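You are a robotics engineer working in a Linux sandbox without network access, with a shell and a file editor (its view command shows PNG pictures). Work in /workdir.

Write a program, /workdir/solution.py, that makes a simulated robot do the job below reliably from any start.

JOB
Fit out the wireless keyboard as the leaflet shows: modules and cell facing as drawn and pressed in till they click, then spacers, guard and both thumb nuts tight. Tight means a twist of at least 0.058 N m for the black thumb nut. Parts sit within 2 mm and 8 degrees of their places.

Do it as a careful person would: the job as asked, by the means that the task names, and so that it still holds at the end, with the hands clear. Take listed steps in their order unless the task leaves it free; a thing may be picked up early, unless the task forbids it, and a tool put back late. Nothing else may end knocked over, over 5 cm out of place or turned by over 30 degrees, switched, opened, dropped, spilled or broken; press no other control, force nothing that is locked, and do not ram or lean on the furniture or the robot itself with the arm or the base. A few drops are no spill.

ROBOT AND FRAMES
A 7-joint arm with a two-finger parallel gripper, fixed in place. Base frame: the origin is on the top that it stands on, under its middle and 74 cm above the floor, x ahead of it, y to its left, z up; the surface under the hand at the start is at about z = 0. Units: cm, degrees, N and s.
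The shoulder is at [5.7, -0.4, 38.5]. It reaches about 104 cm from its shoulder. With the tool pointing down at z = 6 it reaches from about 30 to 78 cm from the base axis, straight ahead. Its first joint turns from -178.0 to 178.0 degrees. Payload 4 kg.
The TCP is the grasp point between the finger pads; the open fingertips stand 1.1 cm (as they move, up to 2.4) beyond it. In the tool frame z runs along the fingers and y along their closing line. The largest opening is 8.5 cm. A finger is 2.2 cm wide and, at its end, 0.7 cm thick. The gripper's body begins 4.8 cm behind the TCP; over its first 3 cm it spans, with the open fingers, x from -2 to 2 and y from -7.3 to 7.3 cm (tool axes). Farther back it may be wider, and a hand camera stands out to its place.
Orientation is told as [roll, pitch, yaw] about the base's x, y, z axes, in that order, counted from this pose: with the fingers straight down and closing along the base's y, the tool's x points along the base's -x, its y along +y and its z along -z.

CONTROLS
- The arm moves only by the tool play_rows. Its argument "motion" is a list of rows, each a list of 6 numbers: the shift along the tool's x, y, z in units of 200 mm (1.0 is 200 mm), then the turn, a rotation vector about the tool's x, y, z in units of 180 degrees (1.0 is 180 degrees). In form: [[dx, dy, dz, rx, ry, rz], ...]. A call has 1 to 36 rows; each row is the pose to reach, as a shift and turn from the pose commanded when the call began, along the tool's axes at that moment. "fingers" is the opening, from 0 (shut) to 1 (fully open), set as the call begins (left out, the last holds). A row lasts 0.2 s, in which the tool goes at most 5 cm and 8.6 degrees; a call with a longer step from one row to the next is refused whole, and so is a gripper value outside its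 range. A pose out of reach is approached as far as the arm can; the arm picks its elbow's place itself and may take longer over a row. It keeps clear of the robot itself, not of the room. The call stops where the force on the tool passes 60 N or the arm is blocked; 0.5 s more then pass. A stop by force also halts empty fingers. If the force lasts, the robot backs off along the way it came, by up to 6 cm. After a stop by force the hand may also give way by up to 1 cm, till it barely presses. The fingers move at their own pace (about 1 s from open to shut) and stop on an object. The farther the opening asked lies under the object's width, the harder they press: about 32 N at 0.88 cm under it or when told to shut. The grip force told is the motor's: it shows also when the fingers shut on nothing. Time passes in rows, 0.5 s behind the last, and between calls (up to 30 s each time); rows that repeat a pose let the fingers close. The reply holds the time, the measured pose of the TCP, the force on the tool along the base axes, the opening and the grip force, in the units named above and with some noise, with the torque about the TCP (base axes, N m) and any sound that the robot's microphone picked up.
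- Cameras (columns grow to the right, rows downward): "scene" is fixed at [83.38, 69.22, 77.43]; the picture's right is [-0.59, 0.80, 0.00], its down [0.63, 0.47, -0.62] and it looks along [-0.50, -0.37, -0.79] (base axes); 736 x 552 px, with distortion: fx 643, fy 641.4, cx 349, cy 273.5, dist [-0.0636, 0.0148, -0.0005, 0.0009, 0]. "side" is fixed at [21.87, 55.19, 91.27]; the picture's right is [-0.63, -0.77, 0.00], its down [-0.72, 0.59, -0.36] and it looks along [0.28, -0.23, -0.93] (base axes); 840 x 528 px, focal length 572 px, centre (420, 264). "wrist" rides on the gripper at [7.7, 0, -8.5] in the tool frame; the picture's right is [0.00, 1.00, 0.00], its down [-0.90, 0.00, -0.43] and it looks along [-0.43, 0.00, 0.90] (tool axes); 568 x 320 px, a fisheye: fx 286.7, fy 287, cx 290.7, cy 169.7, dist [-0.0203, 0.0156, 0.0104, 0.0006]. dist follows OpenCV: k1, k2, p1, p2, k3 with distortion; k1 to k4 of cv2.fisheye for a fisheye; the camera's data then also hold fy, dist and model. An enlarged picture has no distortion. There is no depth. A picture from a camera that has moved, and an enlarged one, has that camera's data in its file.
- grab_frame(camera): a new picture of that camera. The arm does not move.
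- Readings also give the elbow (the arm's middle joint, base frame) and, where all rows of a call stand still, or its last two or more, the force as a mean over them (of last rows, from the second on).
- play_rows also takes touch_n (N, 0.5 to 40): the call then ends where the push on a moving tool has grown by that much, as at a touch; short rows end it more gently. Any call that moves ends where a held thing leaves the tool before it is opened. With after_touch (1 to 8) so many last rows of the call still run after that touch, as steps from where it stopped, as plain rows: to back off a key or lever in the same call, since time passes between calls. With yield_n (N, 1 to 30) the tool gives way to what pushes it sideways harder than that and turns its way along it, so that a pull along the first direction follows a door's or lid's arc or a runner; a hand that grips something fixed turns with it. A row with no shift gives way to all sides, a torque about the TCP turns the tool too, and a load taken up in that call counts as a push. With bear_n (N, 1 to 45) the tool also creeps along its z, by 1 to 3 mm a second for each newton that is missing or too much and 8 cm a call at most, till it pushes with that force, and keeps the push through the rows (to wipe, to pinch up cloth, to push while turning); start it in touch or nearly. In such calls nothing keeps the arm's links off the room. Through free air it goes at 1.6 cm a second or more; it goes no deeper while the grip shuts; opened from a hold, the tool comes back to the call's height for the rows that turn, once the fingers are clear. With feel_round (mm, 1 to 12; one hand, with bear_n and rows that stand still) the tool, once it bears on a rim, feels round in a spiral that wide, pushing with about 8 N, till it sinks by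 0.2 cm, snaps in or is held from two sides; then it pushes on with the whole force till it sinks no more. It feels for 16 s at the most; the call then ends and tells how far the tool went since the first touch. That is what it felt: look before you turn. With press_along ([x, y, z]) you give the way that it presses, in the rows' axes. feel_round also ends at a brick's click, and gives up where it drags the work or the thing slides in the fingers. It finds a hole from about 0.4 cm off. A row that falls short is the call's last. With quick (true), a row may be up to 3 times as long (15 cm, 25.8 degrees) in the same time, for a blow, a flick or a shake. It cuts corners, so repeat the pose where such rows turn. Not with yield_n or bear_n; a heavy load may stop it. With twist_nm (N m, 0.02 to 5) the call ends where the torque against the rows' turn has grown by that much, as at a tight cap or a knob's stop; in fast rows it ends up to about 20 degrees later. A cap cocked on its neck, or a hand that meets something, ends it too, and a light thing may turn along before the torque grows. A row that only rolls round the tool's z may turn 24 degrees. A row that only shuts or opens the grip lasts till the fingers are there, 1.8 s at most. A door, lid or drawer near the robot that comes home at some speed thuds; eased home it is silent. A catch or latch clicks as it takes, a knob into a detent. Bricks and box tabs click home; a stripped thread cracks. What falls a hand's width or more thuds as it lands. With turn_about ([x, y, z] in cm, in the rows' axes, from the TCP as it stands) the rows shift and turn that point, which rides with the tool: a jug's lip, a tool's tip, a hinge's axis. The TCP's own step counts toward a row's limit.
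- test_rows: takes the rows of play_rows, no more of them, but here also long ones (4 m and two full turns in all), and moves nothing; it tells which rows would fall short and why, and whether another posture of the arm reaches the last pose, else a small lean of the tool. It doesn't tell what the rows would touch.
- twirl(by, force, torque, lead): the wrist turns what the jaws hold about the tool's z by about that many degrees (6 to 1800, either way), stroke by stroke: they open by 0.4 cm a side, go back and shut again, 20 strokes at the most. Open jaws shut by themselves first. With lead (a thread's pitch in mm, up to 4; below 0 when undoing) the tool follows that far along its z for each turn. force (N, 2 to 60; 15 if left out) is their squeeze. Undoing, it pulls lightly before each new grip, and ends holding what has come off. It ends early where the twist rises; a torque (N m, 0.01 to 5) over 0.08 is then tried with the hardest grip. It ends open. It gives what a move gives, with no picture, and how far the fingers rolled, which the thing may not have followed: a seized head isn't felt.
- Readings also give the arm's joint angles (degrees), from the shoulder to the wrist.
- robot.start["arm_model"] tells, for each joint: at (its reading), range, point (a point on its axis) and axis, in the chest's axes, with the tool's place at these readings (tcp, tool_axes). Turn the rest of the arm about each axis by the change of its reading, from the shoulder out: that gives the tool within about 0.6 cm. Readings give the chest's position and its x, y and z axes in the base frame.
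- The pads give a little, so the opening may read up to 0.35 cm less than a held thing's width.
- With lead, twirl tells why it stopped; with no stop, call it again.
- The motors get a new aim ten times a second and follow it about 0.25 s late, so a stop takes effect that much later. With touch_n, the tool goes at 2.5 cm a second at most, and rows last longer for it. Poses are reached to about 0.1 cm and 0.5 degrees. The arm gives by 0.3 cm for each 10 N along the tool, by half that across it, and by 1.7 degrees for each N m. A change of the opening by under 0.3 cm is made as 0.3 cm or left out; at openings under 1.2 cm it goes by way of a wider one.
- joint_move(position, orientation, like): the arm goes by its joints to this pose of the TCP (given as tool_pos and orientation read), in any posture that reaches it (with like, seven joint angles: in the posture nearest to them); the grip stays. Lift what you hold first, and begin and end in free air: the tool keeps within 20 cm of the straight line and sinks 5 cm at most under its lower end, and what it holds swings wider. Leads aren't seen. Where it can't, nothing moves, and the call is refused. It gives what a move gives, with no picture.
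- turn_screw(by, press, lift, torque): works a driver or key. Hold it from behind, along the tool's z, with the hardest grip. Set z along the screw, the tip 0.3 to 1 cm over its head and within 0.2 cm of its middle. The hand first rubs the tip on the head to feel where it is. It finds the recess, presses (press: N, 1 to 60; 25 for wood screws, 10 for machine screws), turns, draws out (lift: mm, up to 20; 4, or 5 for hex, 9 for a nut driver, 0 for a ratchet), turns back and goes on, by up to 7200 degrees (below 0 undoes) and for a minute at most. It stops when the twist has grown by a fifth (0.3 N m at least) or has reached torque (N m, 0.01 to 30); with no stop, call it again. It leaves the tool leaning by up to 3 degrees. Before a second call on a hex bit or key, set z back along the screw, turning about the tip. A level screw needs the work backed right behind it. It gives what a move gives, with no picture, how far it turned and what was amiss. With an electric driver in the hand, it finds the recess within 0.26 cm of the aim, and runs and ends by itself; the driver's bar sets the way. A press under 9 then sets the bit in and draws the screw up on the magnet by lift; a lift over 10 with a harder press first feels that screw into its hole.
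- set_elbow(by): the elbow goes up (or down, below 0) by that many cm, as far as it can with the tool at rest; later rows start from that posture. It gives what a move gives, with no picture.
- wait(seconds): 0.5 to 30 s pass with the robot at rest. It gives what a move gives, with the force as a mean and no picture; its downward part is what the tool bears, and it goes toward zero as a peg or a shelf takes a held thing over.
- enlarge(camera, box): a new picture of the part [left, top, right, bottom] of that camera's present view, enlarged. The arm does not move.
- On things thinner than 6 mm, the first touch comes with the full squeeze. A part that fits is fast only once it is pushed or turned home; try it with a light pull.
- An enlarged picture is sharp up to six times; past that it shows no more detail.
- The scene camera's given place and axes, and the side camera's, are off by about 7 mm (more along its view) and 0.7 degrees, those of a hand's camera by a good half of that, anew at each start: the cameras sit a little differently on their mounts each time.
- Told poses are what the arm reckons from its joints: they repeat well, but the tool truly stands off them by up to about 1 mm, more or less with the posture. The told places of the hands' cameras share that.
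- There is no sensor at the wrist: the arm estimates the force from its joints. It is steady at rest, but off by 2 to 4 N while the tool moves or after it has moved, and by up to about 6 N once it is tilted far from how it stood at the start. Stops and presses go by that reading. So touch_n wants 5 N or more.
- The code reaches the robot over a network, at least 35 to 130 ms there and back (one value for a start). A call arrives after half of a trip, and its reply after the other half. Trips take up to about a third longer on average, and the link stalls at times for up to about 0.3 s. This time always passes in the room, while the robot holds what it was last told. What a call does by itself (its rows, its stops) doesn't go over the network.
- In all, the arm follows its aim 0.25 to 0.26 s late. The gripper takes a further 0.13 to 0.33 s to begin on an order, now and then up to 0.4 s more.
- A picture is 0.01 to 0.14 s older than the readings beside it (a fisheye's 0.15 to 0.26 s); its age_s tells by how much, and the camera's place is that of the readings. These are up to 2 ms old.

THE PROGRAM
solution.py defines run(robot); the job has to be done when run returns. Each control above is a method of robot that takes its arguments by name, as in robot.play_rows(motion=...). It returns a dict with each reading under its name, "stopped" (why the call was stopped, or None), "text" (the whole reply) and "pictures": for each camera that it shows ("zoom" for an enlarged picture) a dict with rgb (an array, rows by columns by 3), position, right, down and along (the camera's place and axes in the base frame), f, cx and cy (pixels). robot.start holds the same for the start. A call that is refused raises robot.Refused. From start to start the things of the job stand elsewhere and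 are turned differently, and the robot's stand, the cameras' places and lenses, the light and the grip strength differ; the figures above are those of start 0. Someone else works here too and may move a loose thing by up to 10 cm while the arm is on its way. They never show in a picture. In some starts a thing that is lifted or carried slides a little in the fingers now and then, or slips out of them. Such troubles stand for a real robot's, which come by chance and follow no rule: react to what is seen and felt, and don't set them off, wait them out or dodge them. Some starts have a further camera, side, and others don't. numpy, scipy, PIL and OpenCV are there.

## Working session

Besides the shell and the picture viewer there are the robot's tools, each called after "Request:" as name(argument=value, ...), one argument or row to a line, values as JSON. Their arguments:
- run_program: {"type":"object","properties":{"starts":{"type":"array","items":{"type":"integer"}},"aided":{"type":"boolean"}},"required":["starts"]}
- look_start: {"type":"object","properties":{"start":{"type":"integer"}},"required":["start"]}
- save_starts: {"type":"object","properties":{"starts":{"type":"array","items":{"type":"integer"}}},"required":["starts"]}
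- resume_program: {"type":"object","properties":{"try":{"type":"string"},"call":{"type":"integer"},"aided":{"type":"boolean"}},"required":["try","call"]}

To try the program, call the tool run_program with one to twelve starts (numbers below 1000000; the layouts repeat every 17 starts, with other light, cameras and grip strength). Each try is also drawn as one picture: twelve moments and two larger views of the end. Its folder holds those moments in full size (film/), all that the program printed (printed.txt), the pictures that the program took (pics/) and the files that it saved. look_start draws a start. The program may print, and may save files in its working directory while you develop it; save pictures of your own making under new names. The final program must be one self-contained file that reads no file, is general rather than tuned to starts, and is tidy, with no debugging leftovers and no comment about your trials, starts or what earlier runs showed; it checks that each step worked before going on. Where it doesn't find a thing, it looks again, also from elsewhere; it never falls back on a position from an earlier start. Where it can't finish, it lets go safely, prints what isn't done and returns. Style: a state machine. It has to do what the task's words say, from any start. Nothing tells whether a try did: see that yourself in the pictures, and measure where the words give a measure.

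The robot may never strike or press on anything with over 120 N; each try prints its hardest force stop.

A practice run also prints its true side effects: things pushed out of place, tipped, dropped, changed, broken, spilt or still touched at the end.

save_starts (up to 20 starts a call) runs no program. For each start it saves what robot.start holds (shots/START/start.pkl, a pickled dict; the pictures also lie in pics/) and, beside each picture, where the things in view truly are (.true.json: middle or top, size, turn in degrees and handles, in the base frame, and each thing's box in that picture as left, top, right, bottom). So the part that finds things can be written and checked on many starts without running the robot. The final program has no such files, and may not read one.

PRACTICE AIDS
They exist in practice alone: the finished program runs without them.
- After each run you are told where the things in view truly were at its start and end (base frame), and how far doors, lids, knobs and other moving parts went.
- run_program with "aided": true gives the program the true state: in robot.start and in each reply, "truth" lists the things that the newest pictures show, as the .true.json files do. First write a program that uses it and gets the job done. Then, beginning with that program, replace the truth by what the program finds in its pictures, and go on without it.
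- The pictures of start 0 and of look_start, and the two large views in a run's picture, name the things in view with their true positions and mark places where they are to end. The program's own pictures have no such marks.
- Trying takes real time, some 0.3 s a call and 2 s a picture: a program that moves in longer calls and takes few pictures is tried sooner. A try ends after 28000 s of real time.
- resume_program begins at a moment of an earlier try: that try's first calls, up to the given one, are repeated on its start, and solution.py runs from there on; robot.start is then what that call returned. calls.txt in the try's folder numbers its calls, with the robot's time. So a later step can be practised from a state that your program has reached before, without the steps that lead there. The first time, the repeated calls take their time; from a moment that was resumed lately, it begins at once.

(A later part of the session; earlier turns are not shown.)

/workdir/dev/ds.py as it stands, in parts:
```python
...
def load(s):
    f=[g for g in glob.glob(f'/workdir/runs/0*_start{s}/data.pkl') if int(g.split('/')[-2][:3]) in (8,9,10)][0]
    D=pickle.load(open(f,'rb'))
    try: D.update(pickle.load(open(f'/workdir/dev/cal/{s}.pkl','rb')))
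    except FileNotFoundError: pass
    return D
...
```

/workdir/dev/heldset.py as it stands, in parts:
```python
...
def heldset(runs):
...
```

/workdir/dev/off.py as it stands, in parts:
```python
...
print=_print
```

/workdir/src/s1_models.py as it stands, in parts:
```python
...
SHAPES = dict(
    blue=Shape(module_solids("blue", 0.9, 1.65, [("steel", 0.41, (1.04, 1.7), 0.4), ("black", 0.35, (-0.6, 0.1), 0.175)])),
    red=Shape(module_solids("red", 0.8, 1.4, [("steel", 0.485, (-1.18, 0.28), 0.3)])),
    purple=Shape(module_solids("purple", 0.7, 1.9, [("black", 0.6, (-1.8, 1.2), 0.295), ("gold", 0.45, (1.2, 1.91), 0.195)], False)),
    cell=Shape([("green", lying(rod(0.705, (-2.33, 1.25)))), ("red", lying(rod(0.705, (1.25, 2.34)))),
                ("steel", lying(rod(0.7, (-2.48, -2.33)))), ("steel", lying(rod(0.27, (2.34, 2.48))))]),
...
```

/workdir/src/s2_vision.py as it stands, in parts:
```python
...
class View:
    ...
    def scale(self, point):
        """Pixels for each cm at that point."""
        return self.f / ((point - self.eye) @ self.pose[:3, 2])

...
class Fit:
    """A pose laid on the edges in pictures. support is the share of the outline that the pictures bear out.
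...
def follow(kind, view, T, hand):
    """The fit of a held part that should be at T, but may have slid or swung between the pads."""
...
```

```bash
cd /workdir; cat runs/021_start1/log.txt | cut -c1-220; cat dev/x_push.py
```

```text
   == [0] call 0 find_kit blue module t=0 (pic 0)
   == [1] call 3 calibrate blue module t=7 (pic 1) (pic 2) (pic 3) (pic 4) (pic 5) (pic 6) (pic 7) (pic 8) (pic 9)
   kit [44.97 33.16 -0.  ] 179.84
   == [2] call 30 survey blue module t=60 (pic 10) (pic 11)
   guard support 0.93 [-0.   -8.44  1.83 -0.18  0.06 -0.02] (pic 12) (pic 13) (pic 14) (pic 15)
   examine left spacer: credit 1.63 support 0.90 tilt 0 yaw -5 [27.87 22.92  2.  ] 1 (pic 16) (pic 17)
   examine right spacer: credit 1.63 support 0.97 tilt 180 yaw 150 [20.57 41.6   2.  ] 1 (pic 18) (pic 19)
   examine left thumb nut: credit 1.61 support 0.73 tilt 1 yaw -98 [21.57 32.41  1.88] 1 (pic 20) (pic 21)
   examine right thumb nut: credit 1.70 support 0.76 tilt 1 yaw -123 [29.06 43.01  1.89] 1 (pic 22) (pic 23) (pic 24) (pic 25)
   examine blue module: credit 4.70 support 0.90 tilt 0 yaw -6 [65.09 42.6   1.89] 1 (pic 26) (pic 27)
   examine red module: credit 2.88 support 0.93 tilt 0 yaw 10 [59.25 23.92  1.91] 1 (pic 28) (pic 29)
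   examine purple module: credit 4.70 support 0.83 tilt 0 yaw 88 [70.61 40.99  1.88] 2 (pic 30) (pic 31)
   examine cell: credit 4.33 support 0.86 tilt 8 yaw 11 [59.38 36.95  1.71] 1
   == [3] call 97 begin_step blue module t=178
   == [4] call 97 pick blue module t=178
   grasp width 1.8 open 2.9 lean 5 work 1.0 cost 1.08 (pic 32)
   hover support 0.93 [ 0.01 -0.01  0.01 -0.    0.07  0.04]
   shut 1.78 40.3 (pic 33)
   held support 0.87 [ 0.05  0.02 -0.02  0.43  0.1   0.09]
   == [5] call 108 lay_down blue module t=199
   test 8 every row is in reach
   lay work 1.0 then 0.00 lean 5 [-17.     1.5    1.88] 1 (pic 34)
   held support 0.85 [-0.02 -0.02 -0.04  0.08 -0.08  0.06]
   == [6] call 116 locate blue module t=213 (pic 35) (pic 36)
   examine blue module: credit 5.20 support 0.89 tilt 0 yaw -0 [61.95 31.56  1.89] 1
   == [7] call 122 pick blue module t=219
   grasp width 1.8 open 2.9 lean 0 work 0.0 cost 0.00 (pic 37)
   hover support 0.93 [-0.    0.01  0.01  0.04 -0.02 -0.02]
   shut 1.78 40.9 (pic 38)
   held support 0.82 [ 0.05 -0.02 -0.02  1.7   0.17  0.57]
   == [8] call 135 bring blue module t=239
   == [9] call 138 line_up blue module t=248 (pic 39)
   held support 0.37 [-1.37  0.03  0.18  0.11 59.2   1.05]
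!! line_up: the blue module has slid in the fingers
   == [10] call 140 recover blue module t=249
   == [11] call 141 lay_down blue module t=253
   lay work 1.8 then 0.00 lean 28 [15.    0.    1.88] 1 (pic 40)
   held support 0.45 [  1.     0.01   0.19   0.26 -62.58  -1.28]
   == [12] call 149 locate blue module t=267 (pic 41) (pic 42)
   examine blue module: credit 4.32 support 0.91 tilt 0 yaw 177 [30.04 33.24  1.88] 1
   == [13] call 155 pick blue module t=276
   grasp width 1.8 open 2.9 lean 0 work 0.0 cost 0.01 (pic 43)
   hover support 0.94 [ 0.01  0.03  0.02  0.11 -0.03  0.01]
   shut 1.78 40.8 (pic 44)
   held support 0.86 [ 0.05  0.05 -0.02 -0.43 -0.15 -0.44]
   == [14] call 166 bring blue module t=298
   == [15] call 168 line_up blue module t=302 (pic 45)
   held support 0.88 [-0.02 -0.03 -0.02 -0.05  0.02  0.12] (pic 46)
   keyboard support 0.92 [ 0.02 -0.01 -0.01] (pic 47)
   held support 0.88 [ 0.02  0.01 -0.02 -0.01  0.02  0.04]
   == [16] call 175 push_in blue module t=310
   touch True height 0.57 entry 0.55 [-0.02  0.08  0.57  0.12 -0.02  0.11]
   bear 12 5.93 [-2.8, -2.3, 12.9]
   bear 20 5.92 [-5.1, -4.3, 20.7]
   bear 25 5.92 [-6.1, -5.3, 24.4]
!!     ['heard: snap']
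   bear 30 5.33 [-5.2, -5.3, 20.5]
   eased 5.33 [0.0, 0.2, 2.6]
   == [17] call 184 check blue module t=324 (pic 48)
   check support 0.91 aside 0.03 above 0.02 tilt 0.3
   == [18] call 186 begin_step red module t=325
   == [19] call 186 pick red module t=325
   grasp width 1.6 open 2.7 lean 0 work 0.0 cost 0.00 (pic 49)
   hover support 0.89 [ 0.05 -0.05  0.01  0.12  0.07 -0.01]
   shut 1.61 40.7 (pic 50)
   held support 0.68 [ 0.02  0.07 -0.04 -1.69  0.65  0.57]
   == [20] call 197 bring red module t=340
   == [21] call 200 line_up red module t=349 (pic 51)
   held support 0.49 [ 0.02 -0.1  -0.01 -0.33 -2.09  0.17] (pic 52)
   keyboard support 0.94 [-0.    0.02 -0.01] (pic 53)
   held support 0.67 [ 0.02 -0.01  0.   -0.14  2.3  -0.72]
   == [22] call 207 push_in red module t=356
   touch True height 0.54 entry 0.55 [-0.02  0.05  0.54  0.21  0.    0.  ]
   bear 12 5.86 [-2.3, -0.6, 11.9]
!!     ['heard: snap']
   bear 20 5.41 [-1.7, -1.5, 12.4]
   eased 5.41 [0.6, 0.9, 3.1]
   == [23] call 214 check red module t=367 (pic 54)
   check support 0.91 aside 0.08 above 0.03 tilt 1.2
   == [24] call 216 begin_step purple module t=368
   == [25] call 216 pick purple module t=368
   grasp width 1.4 open 2.5 lean 10 work 1.0 cost 1.11 (pic 55)
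   hover support 0.97 [-0.03 -0.01  0.01 -0.    0.11  0.01]
   shut 1.4 40.5 (pic 56)
   held support 0.86 [ 0.03 -0.01 -0.03  0.15  0.31 -0.15]
   == [26] call 228 lay_down purple module t=387
   lay work 1.0 then 0.00 lean 10 [-17.     1.5    1.88] 1 (pic 57)
   held support 0.88 [ 0.05 -0.05  0.   -0.16  0.28 -0.29]
   == [27] call 236 locate purple module t=401 (pic 58) (pic 59)
   examine purple module: credit 4.92 support 0.85 tilt 0 yaw 90 [61.92 31.65  1.87] 1
   == [28] call 242 pick purple module t=406
   grasp width 1.4 open 2.5 lean 0 work 0.0 cost 0.00 (pic 60)
   hover support 0.98 [ 0.02 -0.03  0.01 -0.02 -0.   -0.01]
   shut 1.4 40.6 (pic 61)
   held support 0.87 [ 0.   -0.06 -0.01 -0.23  0.04  0.58]
   == [29] call 252 bring purple module t=422
   == [30] call 255 line_up purple module t=429 (pic 62)
   held support 0.89 [ 0.03  0.    0.03 -0.22 -0.05 -0.07] (pic 63)
   keyboard support 0.94 [ 0.03  0.02 -0.01] (pic 64)
   held support 0.90 [ 0.02  0.02 -0.01 -0.14  0.03 -0.15]
   == [31] call 262 push_in purple module t=436
   touch True height 0.45 entry 0.55 [ 0.02  0.08  0.45 -0.1  -0.1   0.07]
   bear 12 5.92 [-2.3, -2.2, 11.5]
   bear 20 5.91 [-2.9, -3.6, 19.2]
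   bear 25 5.88 [-4.1, -5.1, 25.0]
   bear 30 5.36 [-4.8, -5.7, 26.2]
   eased 5.36 [0.1, -0.6, 3.7]
!! push_in: the purple module did not click
   == [32] call 268 recover purple module t=445
   == [33] call 269 lay_down purple module t=448
   lay work 1.0 then 0.00 lean 0 [14.5  -0.5   1.88] 1 (pic 65)
   held support 0.63 [-0.35 -0.02  0.06 -0.29 12.63 -0.79]
   == [34] call 277 locate purple module t=462 (pic 66) (pic 67)
   examine purple module: credit 3.43 support 0.87 tilt 0 yaw -180 [30.41 33.85  1.88] 1
   == [35] call 283 pick purple module t=468
   grasp width 1.4 open 2.5 lean 0 work 0.0 cost 0.01 (pic 68)
   hover support 0.98 [-0.01 -0.01  0.   -0.01 -0.01 -0.03]
   shut 1.4 40.3 (pic 69)
   held support 0.88 [ 0.03  0.01 -0.02 -0.18  0.36 -0.03]
   == [36] call 296 bring purple module t=488
   == [37] call 298 line_up purple module t=491 (pic 70)
   held support 0.83 [ 0.03 -0.02  0.02 -0.01 -0.15 -0.04] (pic 71)
   keyboard support 0.94 [ 0.01  0.04 -0.02] (pic 72)
   held support 0.86 [-0.03 -0.01 -0.01 -0.03 -0.43  0.03]
   == [38] call 307 push_in purple module t=500
   touch True height 0.51 entry 0.55 [-0.02  0.07  0.51  0.21 -0.09 -0.11]
   bear 12 5.83 [-2.6, -2.5, 13.3]
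   bear 20 5.81 [-3.0, -4.0, 20.7]
!!     ['heard: snap']
   bear 25 5.35 [-4.7, -4.3, 19.8]
   eased 5.35 [-1.4, -0.5, 3.4]
   == [39] call 315 check purple module t=512 (pic 73)
   check support 0.87 aside 0.10 above -0.05 tilt 0.8
   == [40] call 317 begin_step cell t=513
   == [41] call 317 pick cell t=513
   grasp width 1.4 open 2.5 lean 0 work 0.0 cost 0.15 (pic 74)
   hover support 0.83 [ 0.01  0.   -0.   -0.05 -0.01 -0.09]
   shut 1.4 41.3 (pic 75)
   held support 0.82 [-0.09  0.    0.09 -0.03 -0.36  0.06]
   == [42] call 329 bring cell t=532
   test 32 would fall short: row 22, 23, 24, 25, 26, 27, 28, 29, 30, 31, 32 (row 22: joint 7 at its end (1 is at the shoulder); short by 0.2 cm and 6.0 degrees; 
   test 28 would fall short: row 25, 26, 27, 28 (row 25: joint 7 at its end (1 is at the shoulder); short by 0.5 cm and 5.0 degrees; another posture of the arm r
   test 34 would fall short: row 24, 25, 26, 27, 28, 29, 30, 31, 32, 33, 34 (row 24: joint 7 at its end (1 is at the shoulder); short by 0.1 cm and 6.0 degrees; 
   == [43] call 335 line_up cell t=541 (pic 76)
   held support 0.82 [-0.    0.08 -0.02  0.02 -0.19  0.05] (pic 77)
   keyboard support 0.92 [ 0.07  0.04 -0.  ] (pic 78)
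   held support 0.85 [-0.01 -0.05  0.   -0.01  0.02  0.04]
   == [44] call 343 push_in cell t=549
   touch True height 0.49 entry 1.25 [ 0.03 -0.01  0.49  0.19 -0.38  0.37]
   bear 12 5.32 [-1.6, -1.2, 8.7]
!!     ['heard: snap']
   bear 20 5.04 [-3.7, -3.7, 18.8]
   eased 5.05 [2.8, 0.7, 2.7]
   == [45] call 350 check cell t=561 (pic 79)
   check support 0.68 aside 0.09 above 0.01 tilt 0.8
   == [46] call 352 begin_step left spacer t=562
   == [47] call 352 pick left spacer t=562
   grasp width 1.2 open 2.3 lean 0 work 0.0 cost 0.00 (pic 80)
   hover support 0.97 [-0.    0.    0.01  0.03 -0.05 -0.06]
   shut 1.05 40.6 (pic 81)
   held support 0.97 [ 0.07  0.05 -0.03 -0.07 -0.18 -0.09]
   == [48] call 366 bring left spacer t=582
   == [49] call 368 line_up left spacer t=587 (pic 82)
   held support 0.96 [ 0.01  0.    0.   -0.04 -0.11 -0.06] (pic 83)
   keyboard support 0.94 [0.05 0.07 0.  ] (pic 84)
   held support 0.94 [-0.01  0.   -0.02  0.02 -0.08 -0.  ]
   == [50] call 378 push_in left spacer t=598
   touch True height 0.04 entry 2.89 [ 0.04 -0.01  0.04 -0.1  -0.06 -0.24]
   == [51] call 382 check left spacer t=608 (pic 85)
   check support 0.88 aside 0.14 above 0.02 tilt 0.5
   == [52] call 384 begin_step right spacer t=609
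   == [53] call 384 pick right spacer t=609
   grasp width 1.2 open 2.3 lean 0 work 0.0 cost 0.00 (pic 86)
   hover support 0.98 [ 0.    0.01  0.    0.08  0.08 -0.28]
   shut 1.19 40.5 (pic 87)
   held support 0.92 [ 0.03 -0.   -0.06  0.68 -0.3  -0.02]
   == [54] call 397 bring right spacer t=627
   == [55] call 399 line_up right spacer t=630 (pic 88)
   held support 0.97 [-0.05  0.01  0.01 -0.08 -0.01 -0.1 ] (pic 89)
   keyboard support 0.79 [ 0.03 -0.01  0.  ] (pic 90)
   held support 0.99 [ 0.02  0.01 -0.   -0.16 -0.07 -0.09]
   == [56] call 406 push_in right spacer t=637
   touch True height 0.00 entry 2.89 [-0.01  0.01  0.    0.2   0.1  -0.17]
   == [57] call 410 check right spacer t=648 (pic 91)
   check support 0.86 aside 0.06 above 0.01 tilt 0.4
   == [58] call 412 begin_step guard t=649
   == [59] call 412 pick guard t=649
   grasp width 5.4 open 6.5 lean 0 work 0.0 cost 0.02 (pic 92)
   hover support 0.71 [ 0.01 -0.07 -0.    0.02 -0.09 -0.34]
   shut 5.39 39.8 (pic 93)
   held support 0.87 [ 0.    0.02 -0.02 -0.03  0.05 -0.27]
   == [60] call 423 bring guard t=678
   == [61] call 425 line_up guard t=680 (pic 94)
   held support 0.64 [-0.    0.01  0.04  0.01  0.5  -0.25] (pic 95)
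   held support 0.66 [ 0.01  0.   -0.01 -0.02 -0.22  0.2 ]
   == [62] call 431 push_in guard t=686
   touch True height -0.04 entry 0.89 [ 0.01  0.05 -0.04 -0.25  0.15  0.05]
   == [63] call 435 check guard t=695 (pic 96)
   check support 0.88 aside 0.04 above 0.01 tilt 0.2
   == [64] call 437 begin_step left thumb nut t=696
   == [65] call 437 pick left thumb nut t=696
   grasp width 1.6 open 2.7 lean 1 work 0.0 cost 0.01 (pic 97)
   hover support 0.73 [-0.01  0.02  0.   -0.   -0.03 -0.22]
   shut 1.57 40.2 (pic 98)
   held support 0.65 [ 0.01 -0.04 -0.02 -0.37 -1.01  0.17]
   == [66] call 449 bring left thumb nut t=714
   == [67] call 451 line_up left thumb nut t=718 (pic 99)
   held support 0.73 [ 0.02 -0.01  0.01 -0.28 -0.17  0.13] (pic 100)
   keyboard support 0.66 [0.07 0.1  0.  ] (pic 101)
   held support 0.65 [-0.06  0.01 -0.02 -0.17  0.05  0.07]
   == [68] call 458 push_in left thumb nut t=726
   touch True height 0.41 entry 0.59 [ 0.01 -0.01  0.41 -0.12  0.19  0.04]
   == [69] call 459 tighten left thumb nut t=728
   twirl 720.0 None 7.49
   twirl 720.0 None 7.37
   twirl 720.0 None 7.23
   twirl 12.0 the twist at the wrist rose to the torque asked for 7.22
   twirl 1.0 the twist at the wrist rose to the torque asked for 7.2
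   == [70] call 465 check left thumb nut t=922 (pic 102)
   check support 0.66 aside 0.10 above 0.01 tilt 0.9
   == [71] call 467 begin_step right thumb nut t=923
   == [72] call 467 pick right thumb nut t=923
   grasp width 1.6 open 2.7 lean 1 work 0.0 cost 0.01 (pic 103)
   hover support 0.67 [0.03 0.01 0.   0.02 0.   0.09]
   shut 1.61 41.0 (pic 104)
   held support 0.64 [ 0.02  0.04 -0.01  0.   -0.35 -0.29]
   == [73] call 478 bring right thumb nut t=939
   == [74] call 480 line_up right thumb nut t=942 (pic 105)
   held support 0.40 [  0.53  -0.01  -0.67  -0.07 -40.34  -0.01]
!! line_up: the right thumb nut has slid in the fingers
   == [75] call 482 recover right thumb nut t=944
   == [76] call 482 lay_down right thumb nut t=944
   lay work 4.0 then 2.00 lean 49 [14.5  -6.5   1.79] 10 (pic 106)
   held support 0.68 [-0.41  0.02  0.63  0.24 40.87 -0.22]
   == [77] call 491 locate right thumb nut t=966 (pic 107) (pic 108)
   examine right thumb nut: credit 0.85 support 0.74 tilt 52 yaw -142 [30.8  38.92  1.85] 1
   == [78] call 498 pick right thumb nut t=974
   grasp width 1.6 open 2.7 lean 27 work 1.0 cost 1.39 (pic 109)
   hover support 0.54 [-0.    0.03  0.    0.   -0.   -0.25]
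   floor felt; spare 0.11 growth 0.05 change 0.02
   shut 1.57 40.7 (pic 110)
   held support 0.58 [-0.02 -0.06 -0.02  0.08  0.28  0.42]
   == [79] call 511 lay_down right thumb nut t=996
   lay work 1.0 then 0.01 lean 25 [14.5  -6.5   1.88] 1 (pic 111)
   held support 0.71 [ 0.05  0.01 -0.05 -0.21  0.26  0.07]
   touched 0.01
   == [80] call 519 locate right thumb nut t=1010 (pic 112) (pic 113)
   examine right thumb nut: credit 1.49 support 0.72 tilt 0 yaw 0 [30.5  39.65  1.89] 1
   == [81] call 527 pick right thumb nut t=1019
   grasp width 1.6 open 2.7 lean 0 work 0.0 cost 0.01 (pic 114)
   hover support 0.62 [ 0.    0.02  0.   -0.03 -0.02 -0.33]
   shut 1.61 41.4 (pic 115)
   held support 0.55 [-0.02  0.02 -0.04  0.33 -0.43  0.08]
   == [82] call 537 bring right thumb nut t=1035
   == [83] call 539 line_up right thumb nut t=1038 (pic 116)
   held support 0.65 [ 0.01 -0.01 -0.    0.18 -0.32  0.21] (pic 117)
   keyboard support 0.64 [ 0.04  0.06 -0.01] (pic 118)
   held support 0.64 [ 0.03  0.01 -0.01  0.22  0.19  0.27]
   == [84] call 546 push_in right thumb nut t=1044
   touch True height 0.44 entry 0.59 [-0.01 -0.01  0.44  0.18 -0.02  0.07]
   == [85] call 547 tighten right thumb nut t=1047
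   twirl 720.0 None 7.58
   twirl 720.0 None 7.39
   twirl 720.0 None 7.3
   twirl 38.0 the twist at the wrist rose to the torque asked for 7.28
   twirl 2.0 the twist at the wrist rose to the torque asked for 7.27
   == [86] call 553 check right thumb nut t=1242 (pic 119)
   check support 0.53 aside 0.06 above -0.02 tilt 0.5
   == [87] call 555 begin_step  t=1243
   == [88] call 555 finish  t=1243
!! The keyboard is fitted out.

def truth_of(job, key):
    job.snap(job.placed)
    for t in SHOTS[-1]["truth"] or []:
        if key in str(t.get("name")): note({k: v for k, v in t.items() if k not in ("box", "boxes", "name")})
def push_in(self):
    K = self.kit[:3, :3]
    want, aim = K @ [0.03, -0.1, 0], np.zeros(3)
    for k in range(8):
        self.arm.glide(nudged(self.over_seat(self.placed, 0.15), want + aim), 0.3)
        self.arm.feel(-0.7, 0.06)
        e = gap(self.placed, self.arm.pose @ self.held)
        note("land", K.T @ e[:3], K.T @ e[3:], K.T @ self.arm.reply["force"])
        if norm((e[:3] - want)[:2]) < 0.025: break
        aim -= 0.6 * (e[:3] - want) * [1, 1, 0]
        self.arm.glide(nudged(self.arm.pose, Z * 0.25), 0.3)
    self.let_go()
    truth_of(self, "purple")
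    self.arm.fingers(0)
    self.arm.glide(nudged(self.arm.pose, K @ [0, -0.15, 0]))
    self.arm.feel(-HOVER, 0.2)
    z = self.arm.pose[2, 3]
    for force in range(16, 38, 3):
        self.arm.bear(force)
        note("bear", force, self.arm.pose[2, 3] - z, K.T @ self.arm.reply["force"], K.T @ self.arm.reply["ft_torque"])
        if self.arm.clicks > self.clicks: break
    self.arm.bear(4)
    self.arm.glide(nudged(self.arm.pose, Z * HOVER), 0.7)
    self.arm.fingers(3)
    truth_of(self, "purple")
    return None
Job.push_in = push_in
```

View /workdir/start0/pics/000_scene.png

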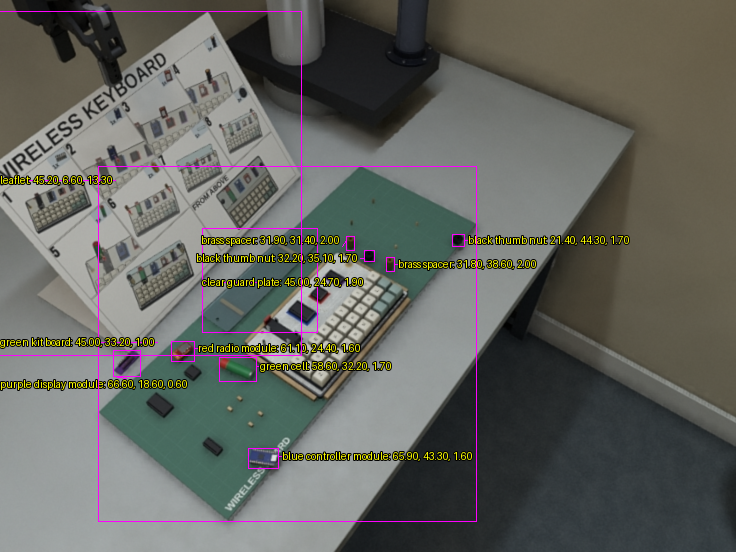

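```bash
cd /workdir; cat > dev/t20.py <<'EOF'
exec(open('/workdir/dev/heldset.py').read())
import time
D=[]
for tag,kind,v,T,hand in heldset(['21_0','21_1','21_2','21_3','21_4','21_5']):
    D.append((tag,kind,v,T,hand))
print(len(D), collections.Counter(d[1] for d in D))
seen=set()
for tag,kind,v,T,hand in D:
    if kind in seen: continue
    seen.add(kind); t=time.time(); Fit(SHAPES[kind],T,[v],(5,4,3,2)); t1=time.time(); follow(kind,v,T,hand); print(kind,v.size,round(v.scale(T[:3,3])),round(t1-t,3),round(time.time()-t1,2))
EOF
python dev/t20.py; python - <<'EOF'
import json,glob
for s in (0,1,5):
    f=glob.glob(f'/workdir/shots/{s}/**/*scene*.true.json',recursive=True)
    d=json.load(open(f[0]))
    d=d if isinstance(d,list) else d.get('things',d)
    for t in d:
        if 'spacer' in str(t.get('name')) or 'keyboard' in str(t.get('name')): print(s,t)
EOF
grep -h "examine.*spacer" runs/021_start{0,1,5}/log.txt | cut -c1-120
```

```text
235 Counter({'spacer': 53, 'purple': 50, 'red': 48, 'blue': 32, 'nut': 23, 'cell': 20, 'guard': 9})
blue [568 568] 93 0.059 2.61
red [568 568] 104 0.023 1.28
purple [568 568] 87 0.021 1.15
cell [568 568] 74 0.006 0.53
spacer [568 568] 125 0.004 0.37
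guard [568 568] 33 0.012 0.18
nut [568 568] 138 0.005 0.5
0 {'name': 'brass spacer', 'centre': [31.9, 31.4, 2.0], 'size': [1.2, 1.0, 2.0], 'yaw': -162.0, 'tilt': 0, 'foot_top_z': [1.0, 3.0], 'box': [346, 236, 354, 250]}
0 {'name': 'brass spacer', 'centre': [31.8, 38.6, 2.0], 'size': [1.2, 1.0, 2.0], 'yaw': -14.0, 'tilt': 0, 'foot_top_z': [1.0, 3.0], 'box': [386, 257, 394, 271]}
1 {'name': 'brass spacer', 'centre': [27.9, 22.9, 2.0], 'size': [1.2, 1.0, 2.0], 'yaw': 25.0, 'tilt': 0, 'foot_top_z': [1.0, 3.0], 'box': [311, 234, 319, 247]}
1 {'name': 'brass spacer', 'centre': [20.6, 41.6, 2.0], 'size': [1.2, 1.0, 2.0], 'yaw': 60.0, 'tilt': 0, 'foot_top_z': [1.0, 3.0], 'box': [430, 235, 437, 248]}
5 {'name': 'brass spacer', 'centre': [61.7, 32.0, 1.1], 'size': [1.2, 1.0, 2.0], 'yaw': 171.0, 'tilt': 52, 'foot_top_z': [0.0, 2.2], 'box': [559, 402, 570, 413]}
5 {'name': 'brass spacer', 'centre': [73.5, 13.0, 2.0], 'size': [1.2, 1.0, 2.0], 'yaw': 27.0, 'tilt': 0, 'foot_top_z': [1.0, 3.0], 'box': [403, 454, 413, 474]}
5 {'name': 'wireless keyboard', 'centre': [58.3, 5.4, 3.0], 'size': [20.8, 13.2, 4.1], 'yaw': 45.0, 'tilt': 0, 'foot_top_z': [1.0, 5.1], 'box': [274, 301, 447, 441]}
   examine left spacer: credit 1.20 support 0.85 tilt 180 yaw 136 [31.86 38.68  2.  ] 1 (pic 16) (pic 17)
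   examine right spacer: credit 1.76 support 0.93 tilt 180 yaw 47 [31.97 31.44  1.97] 1 (pic 18) (pic 19)
   examine left spacer: credit 1.63 support 0.90 tilt 0 yaw -5 [27.87 22.92  2.  ] 1 (pic 16) (pic 17)
   examine right spacer: credit 1.63 support 0.97 tilt 180 yaw 150 [20.57 41.6   2.  ] 1 (pic 18) (pic 19)
   examine left spacer: credit 1.33 support 0.89 tilt 52 yaw -100 [61.64 31.95  1.18] 1 (pic 16) (pic 17)
   examine right spacer: credit 0.81 support 0.97 tilt 180 yaw 117 [73.47 12.97  2.07] 1 (pic 18) (pic 19)
   examine left spacer: credit 1.41 support 0.96 tilt 126 yaw 30 [61.67 32.09  1.14] 1
   examine left spacer: credit 1.50 support 0.93 tilt 54 yaw 121 [61.65 32.09  1.14] 1
   examine left spacer: credit 1.46 support 0.95 tilt 54 yaw 79 [61.69 32.09  1.14] 1
   examine left spacer: credit 1.64 support 0.91 tilt 54 yaw 121 [61.63 32.12  1.11] 1
   examine left spacer: credit 1.57 support 0.93 tilt 0 yaw 30 [63.7  29.62  2.06] 1
```

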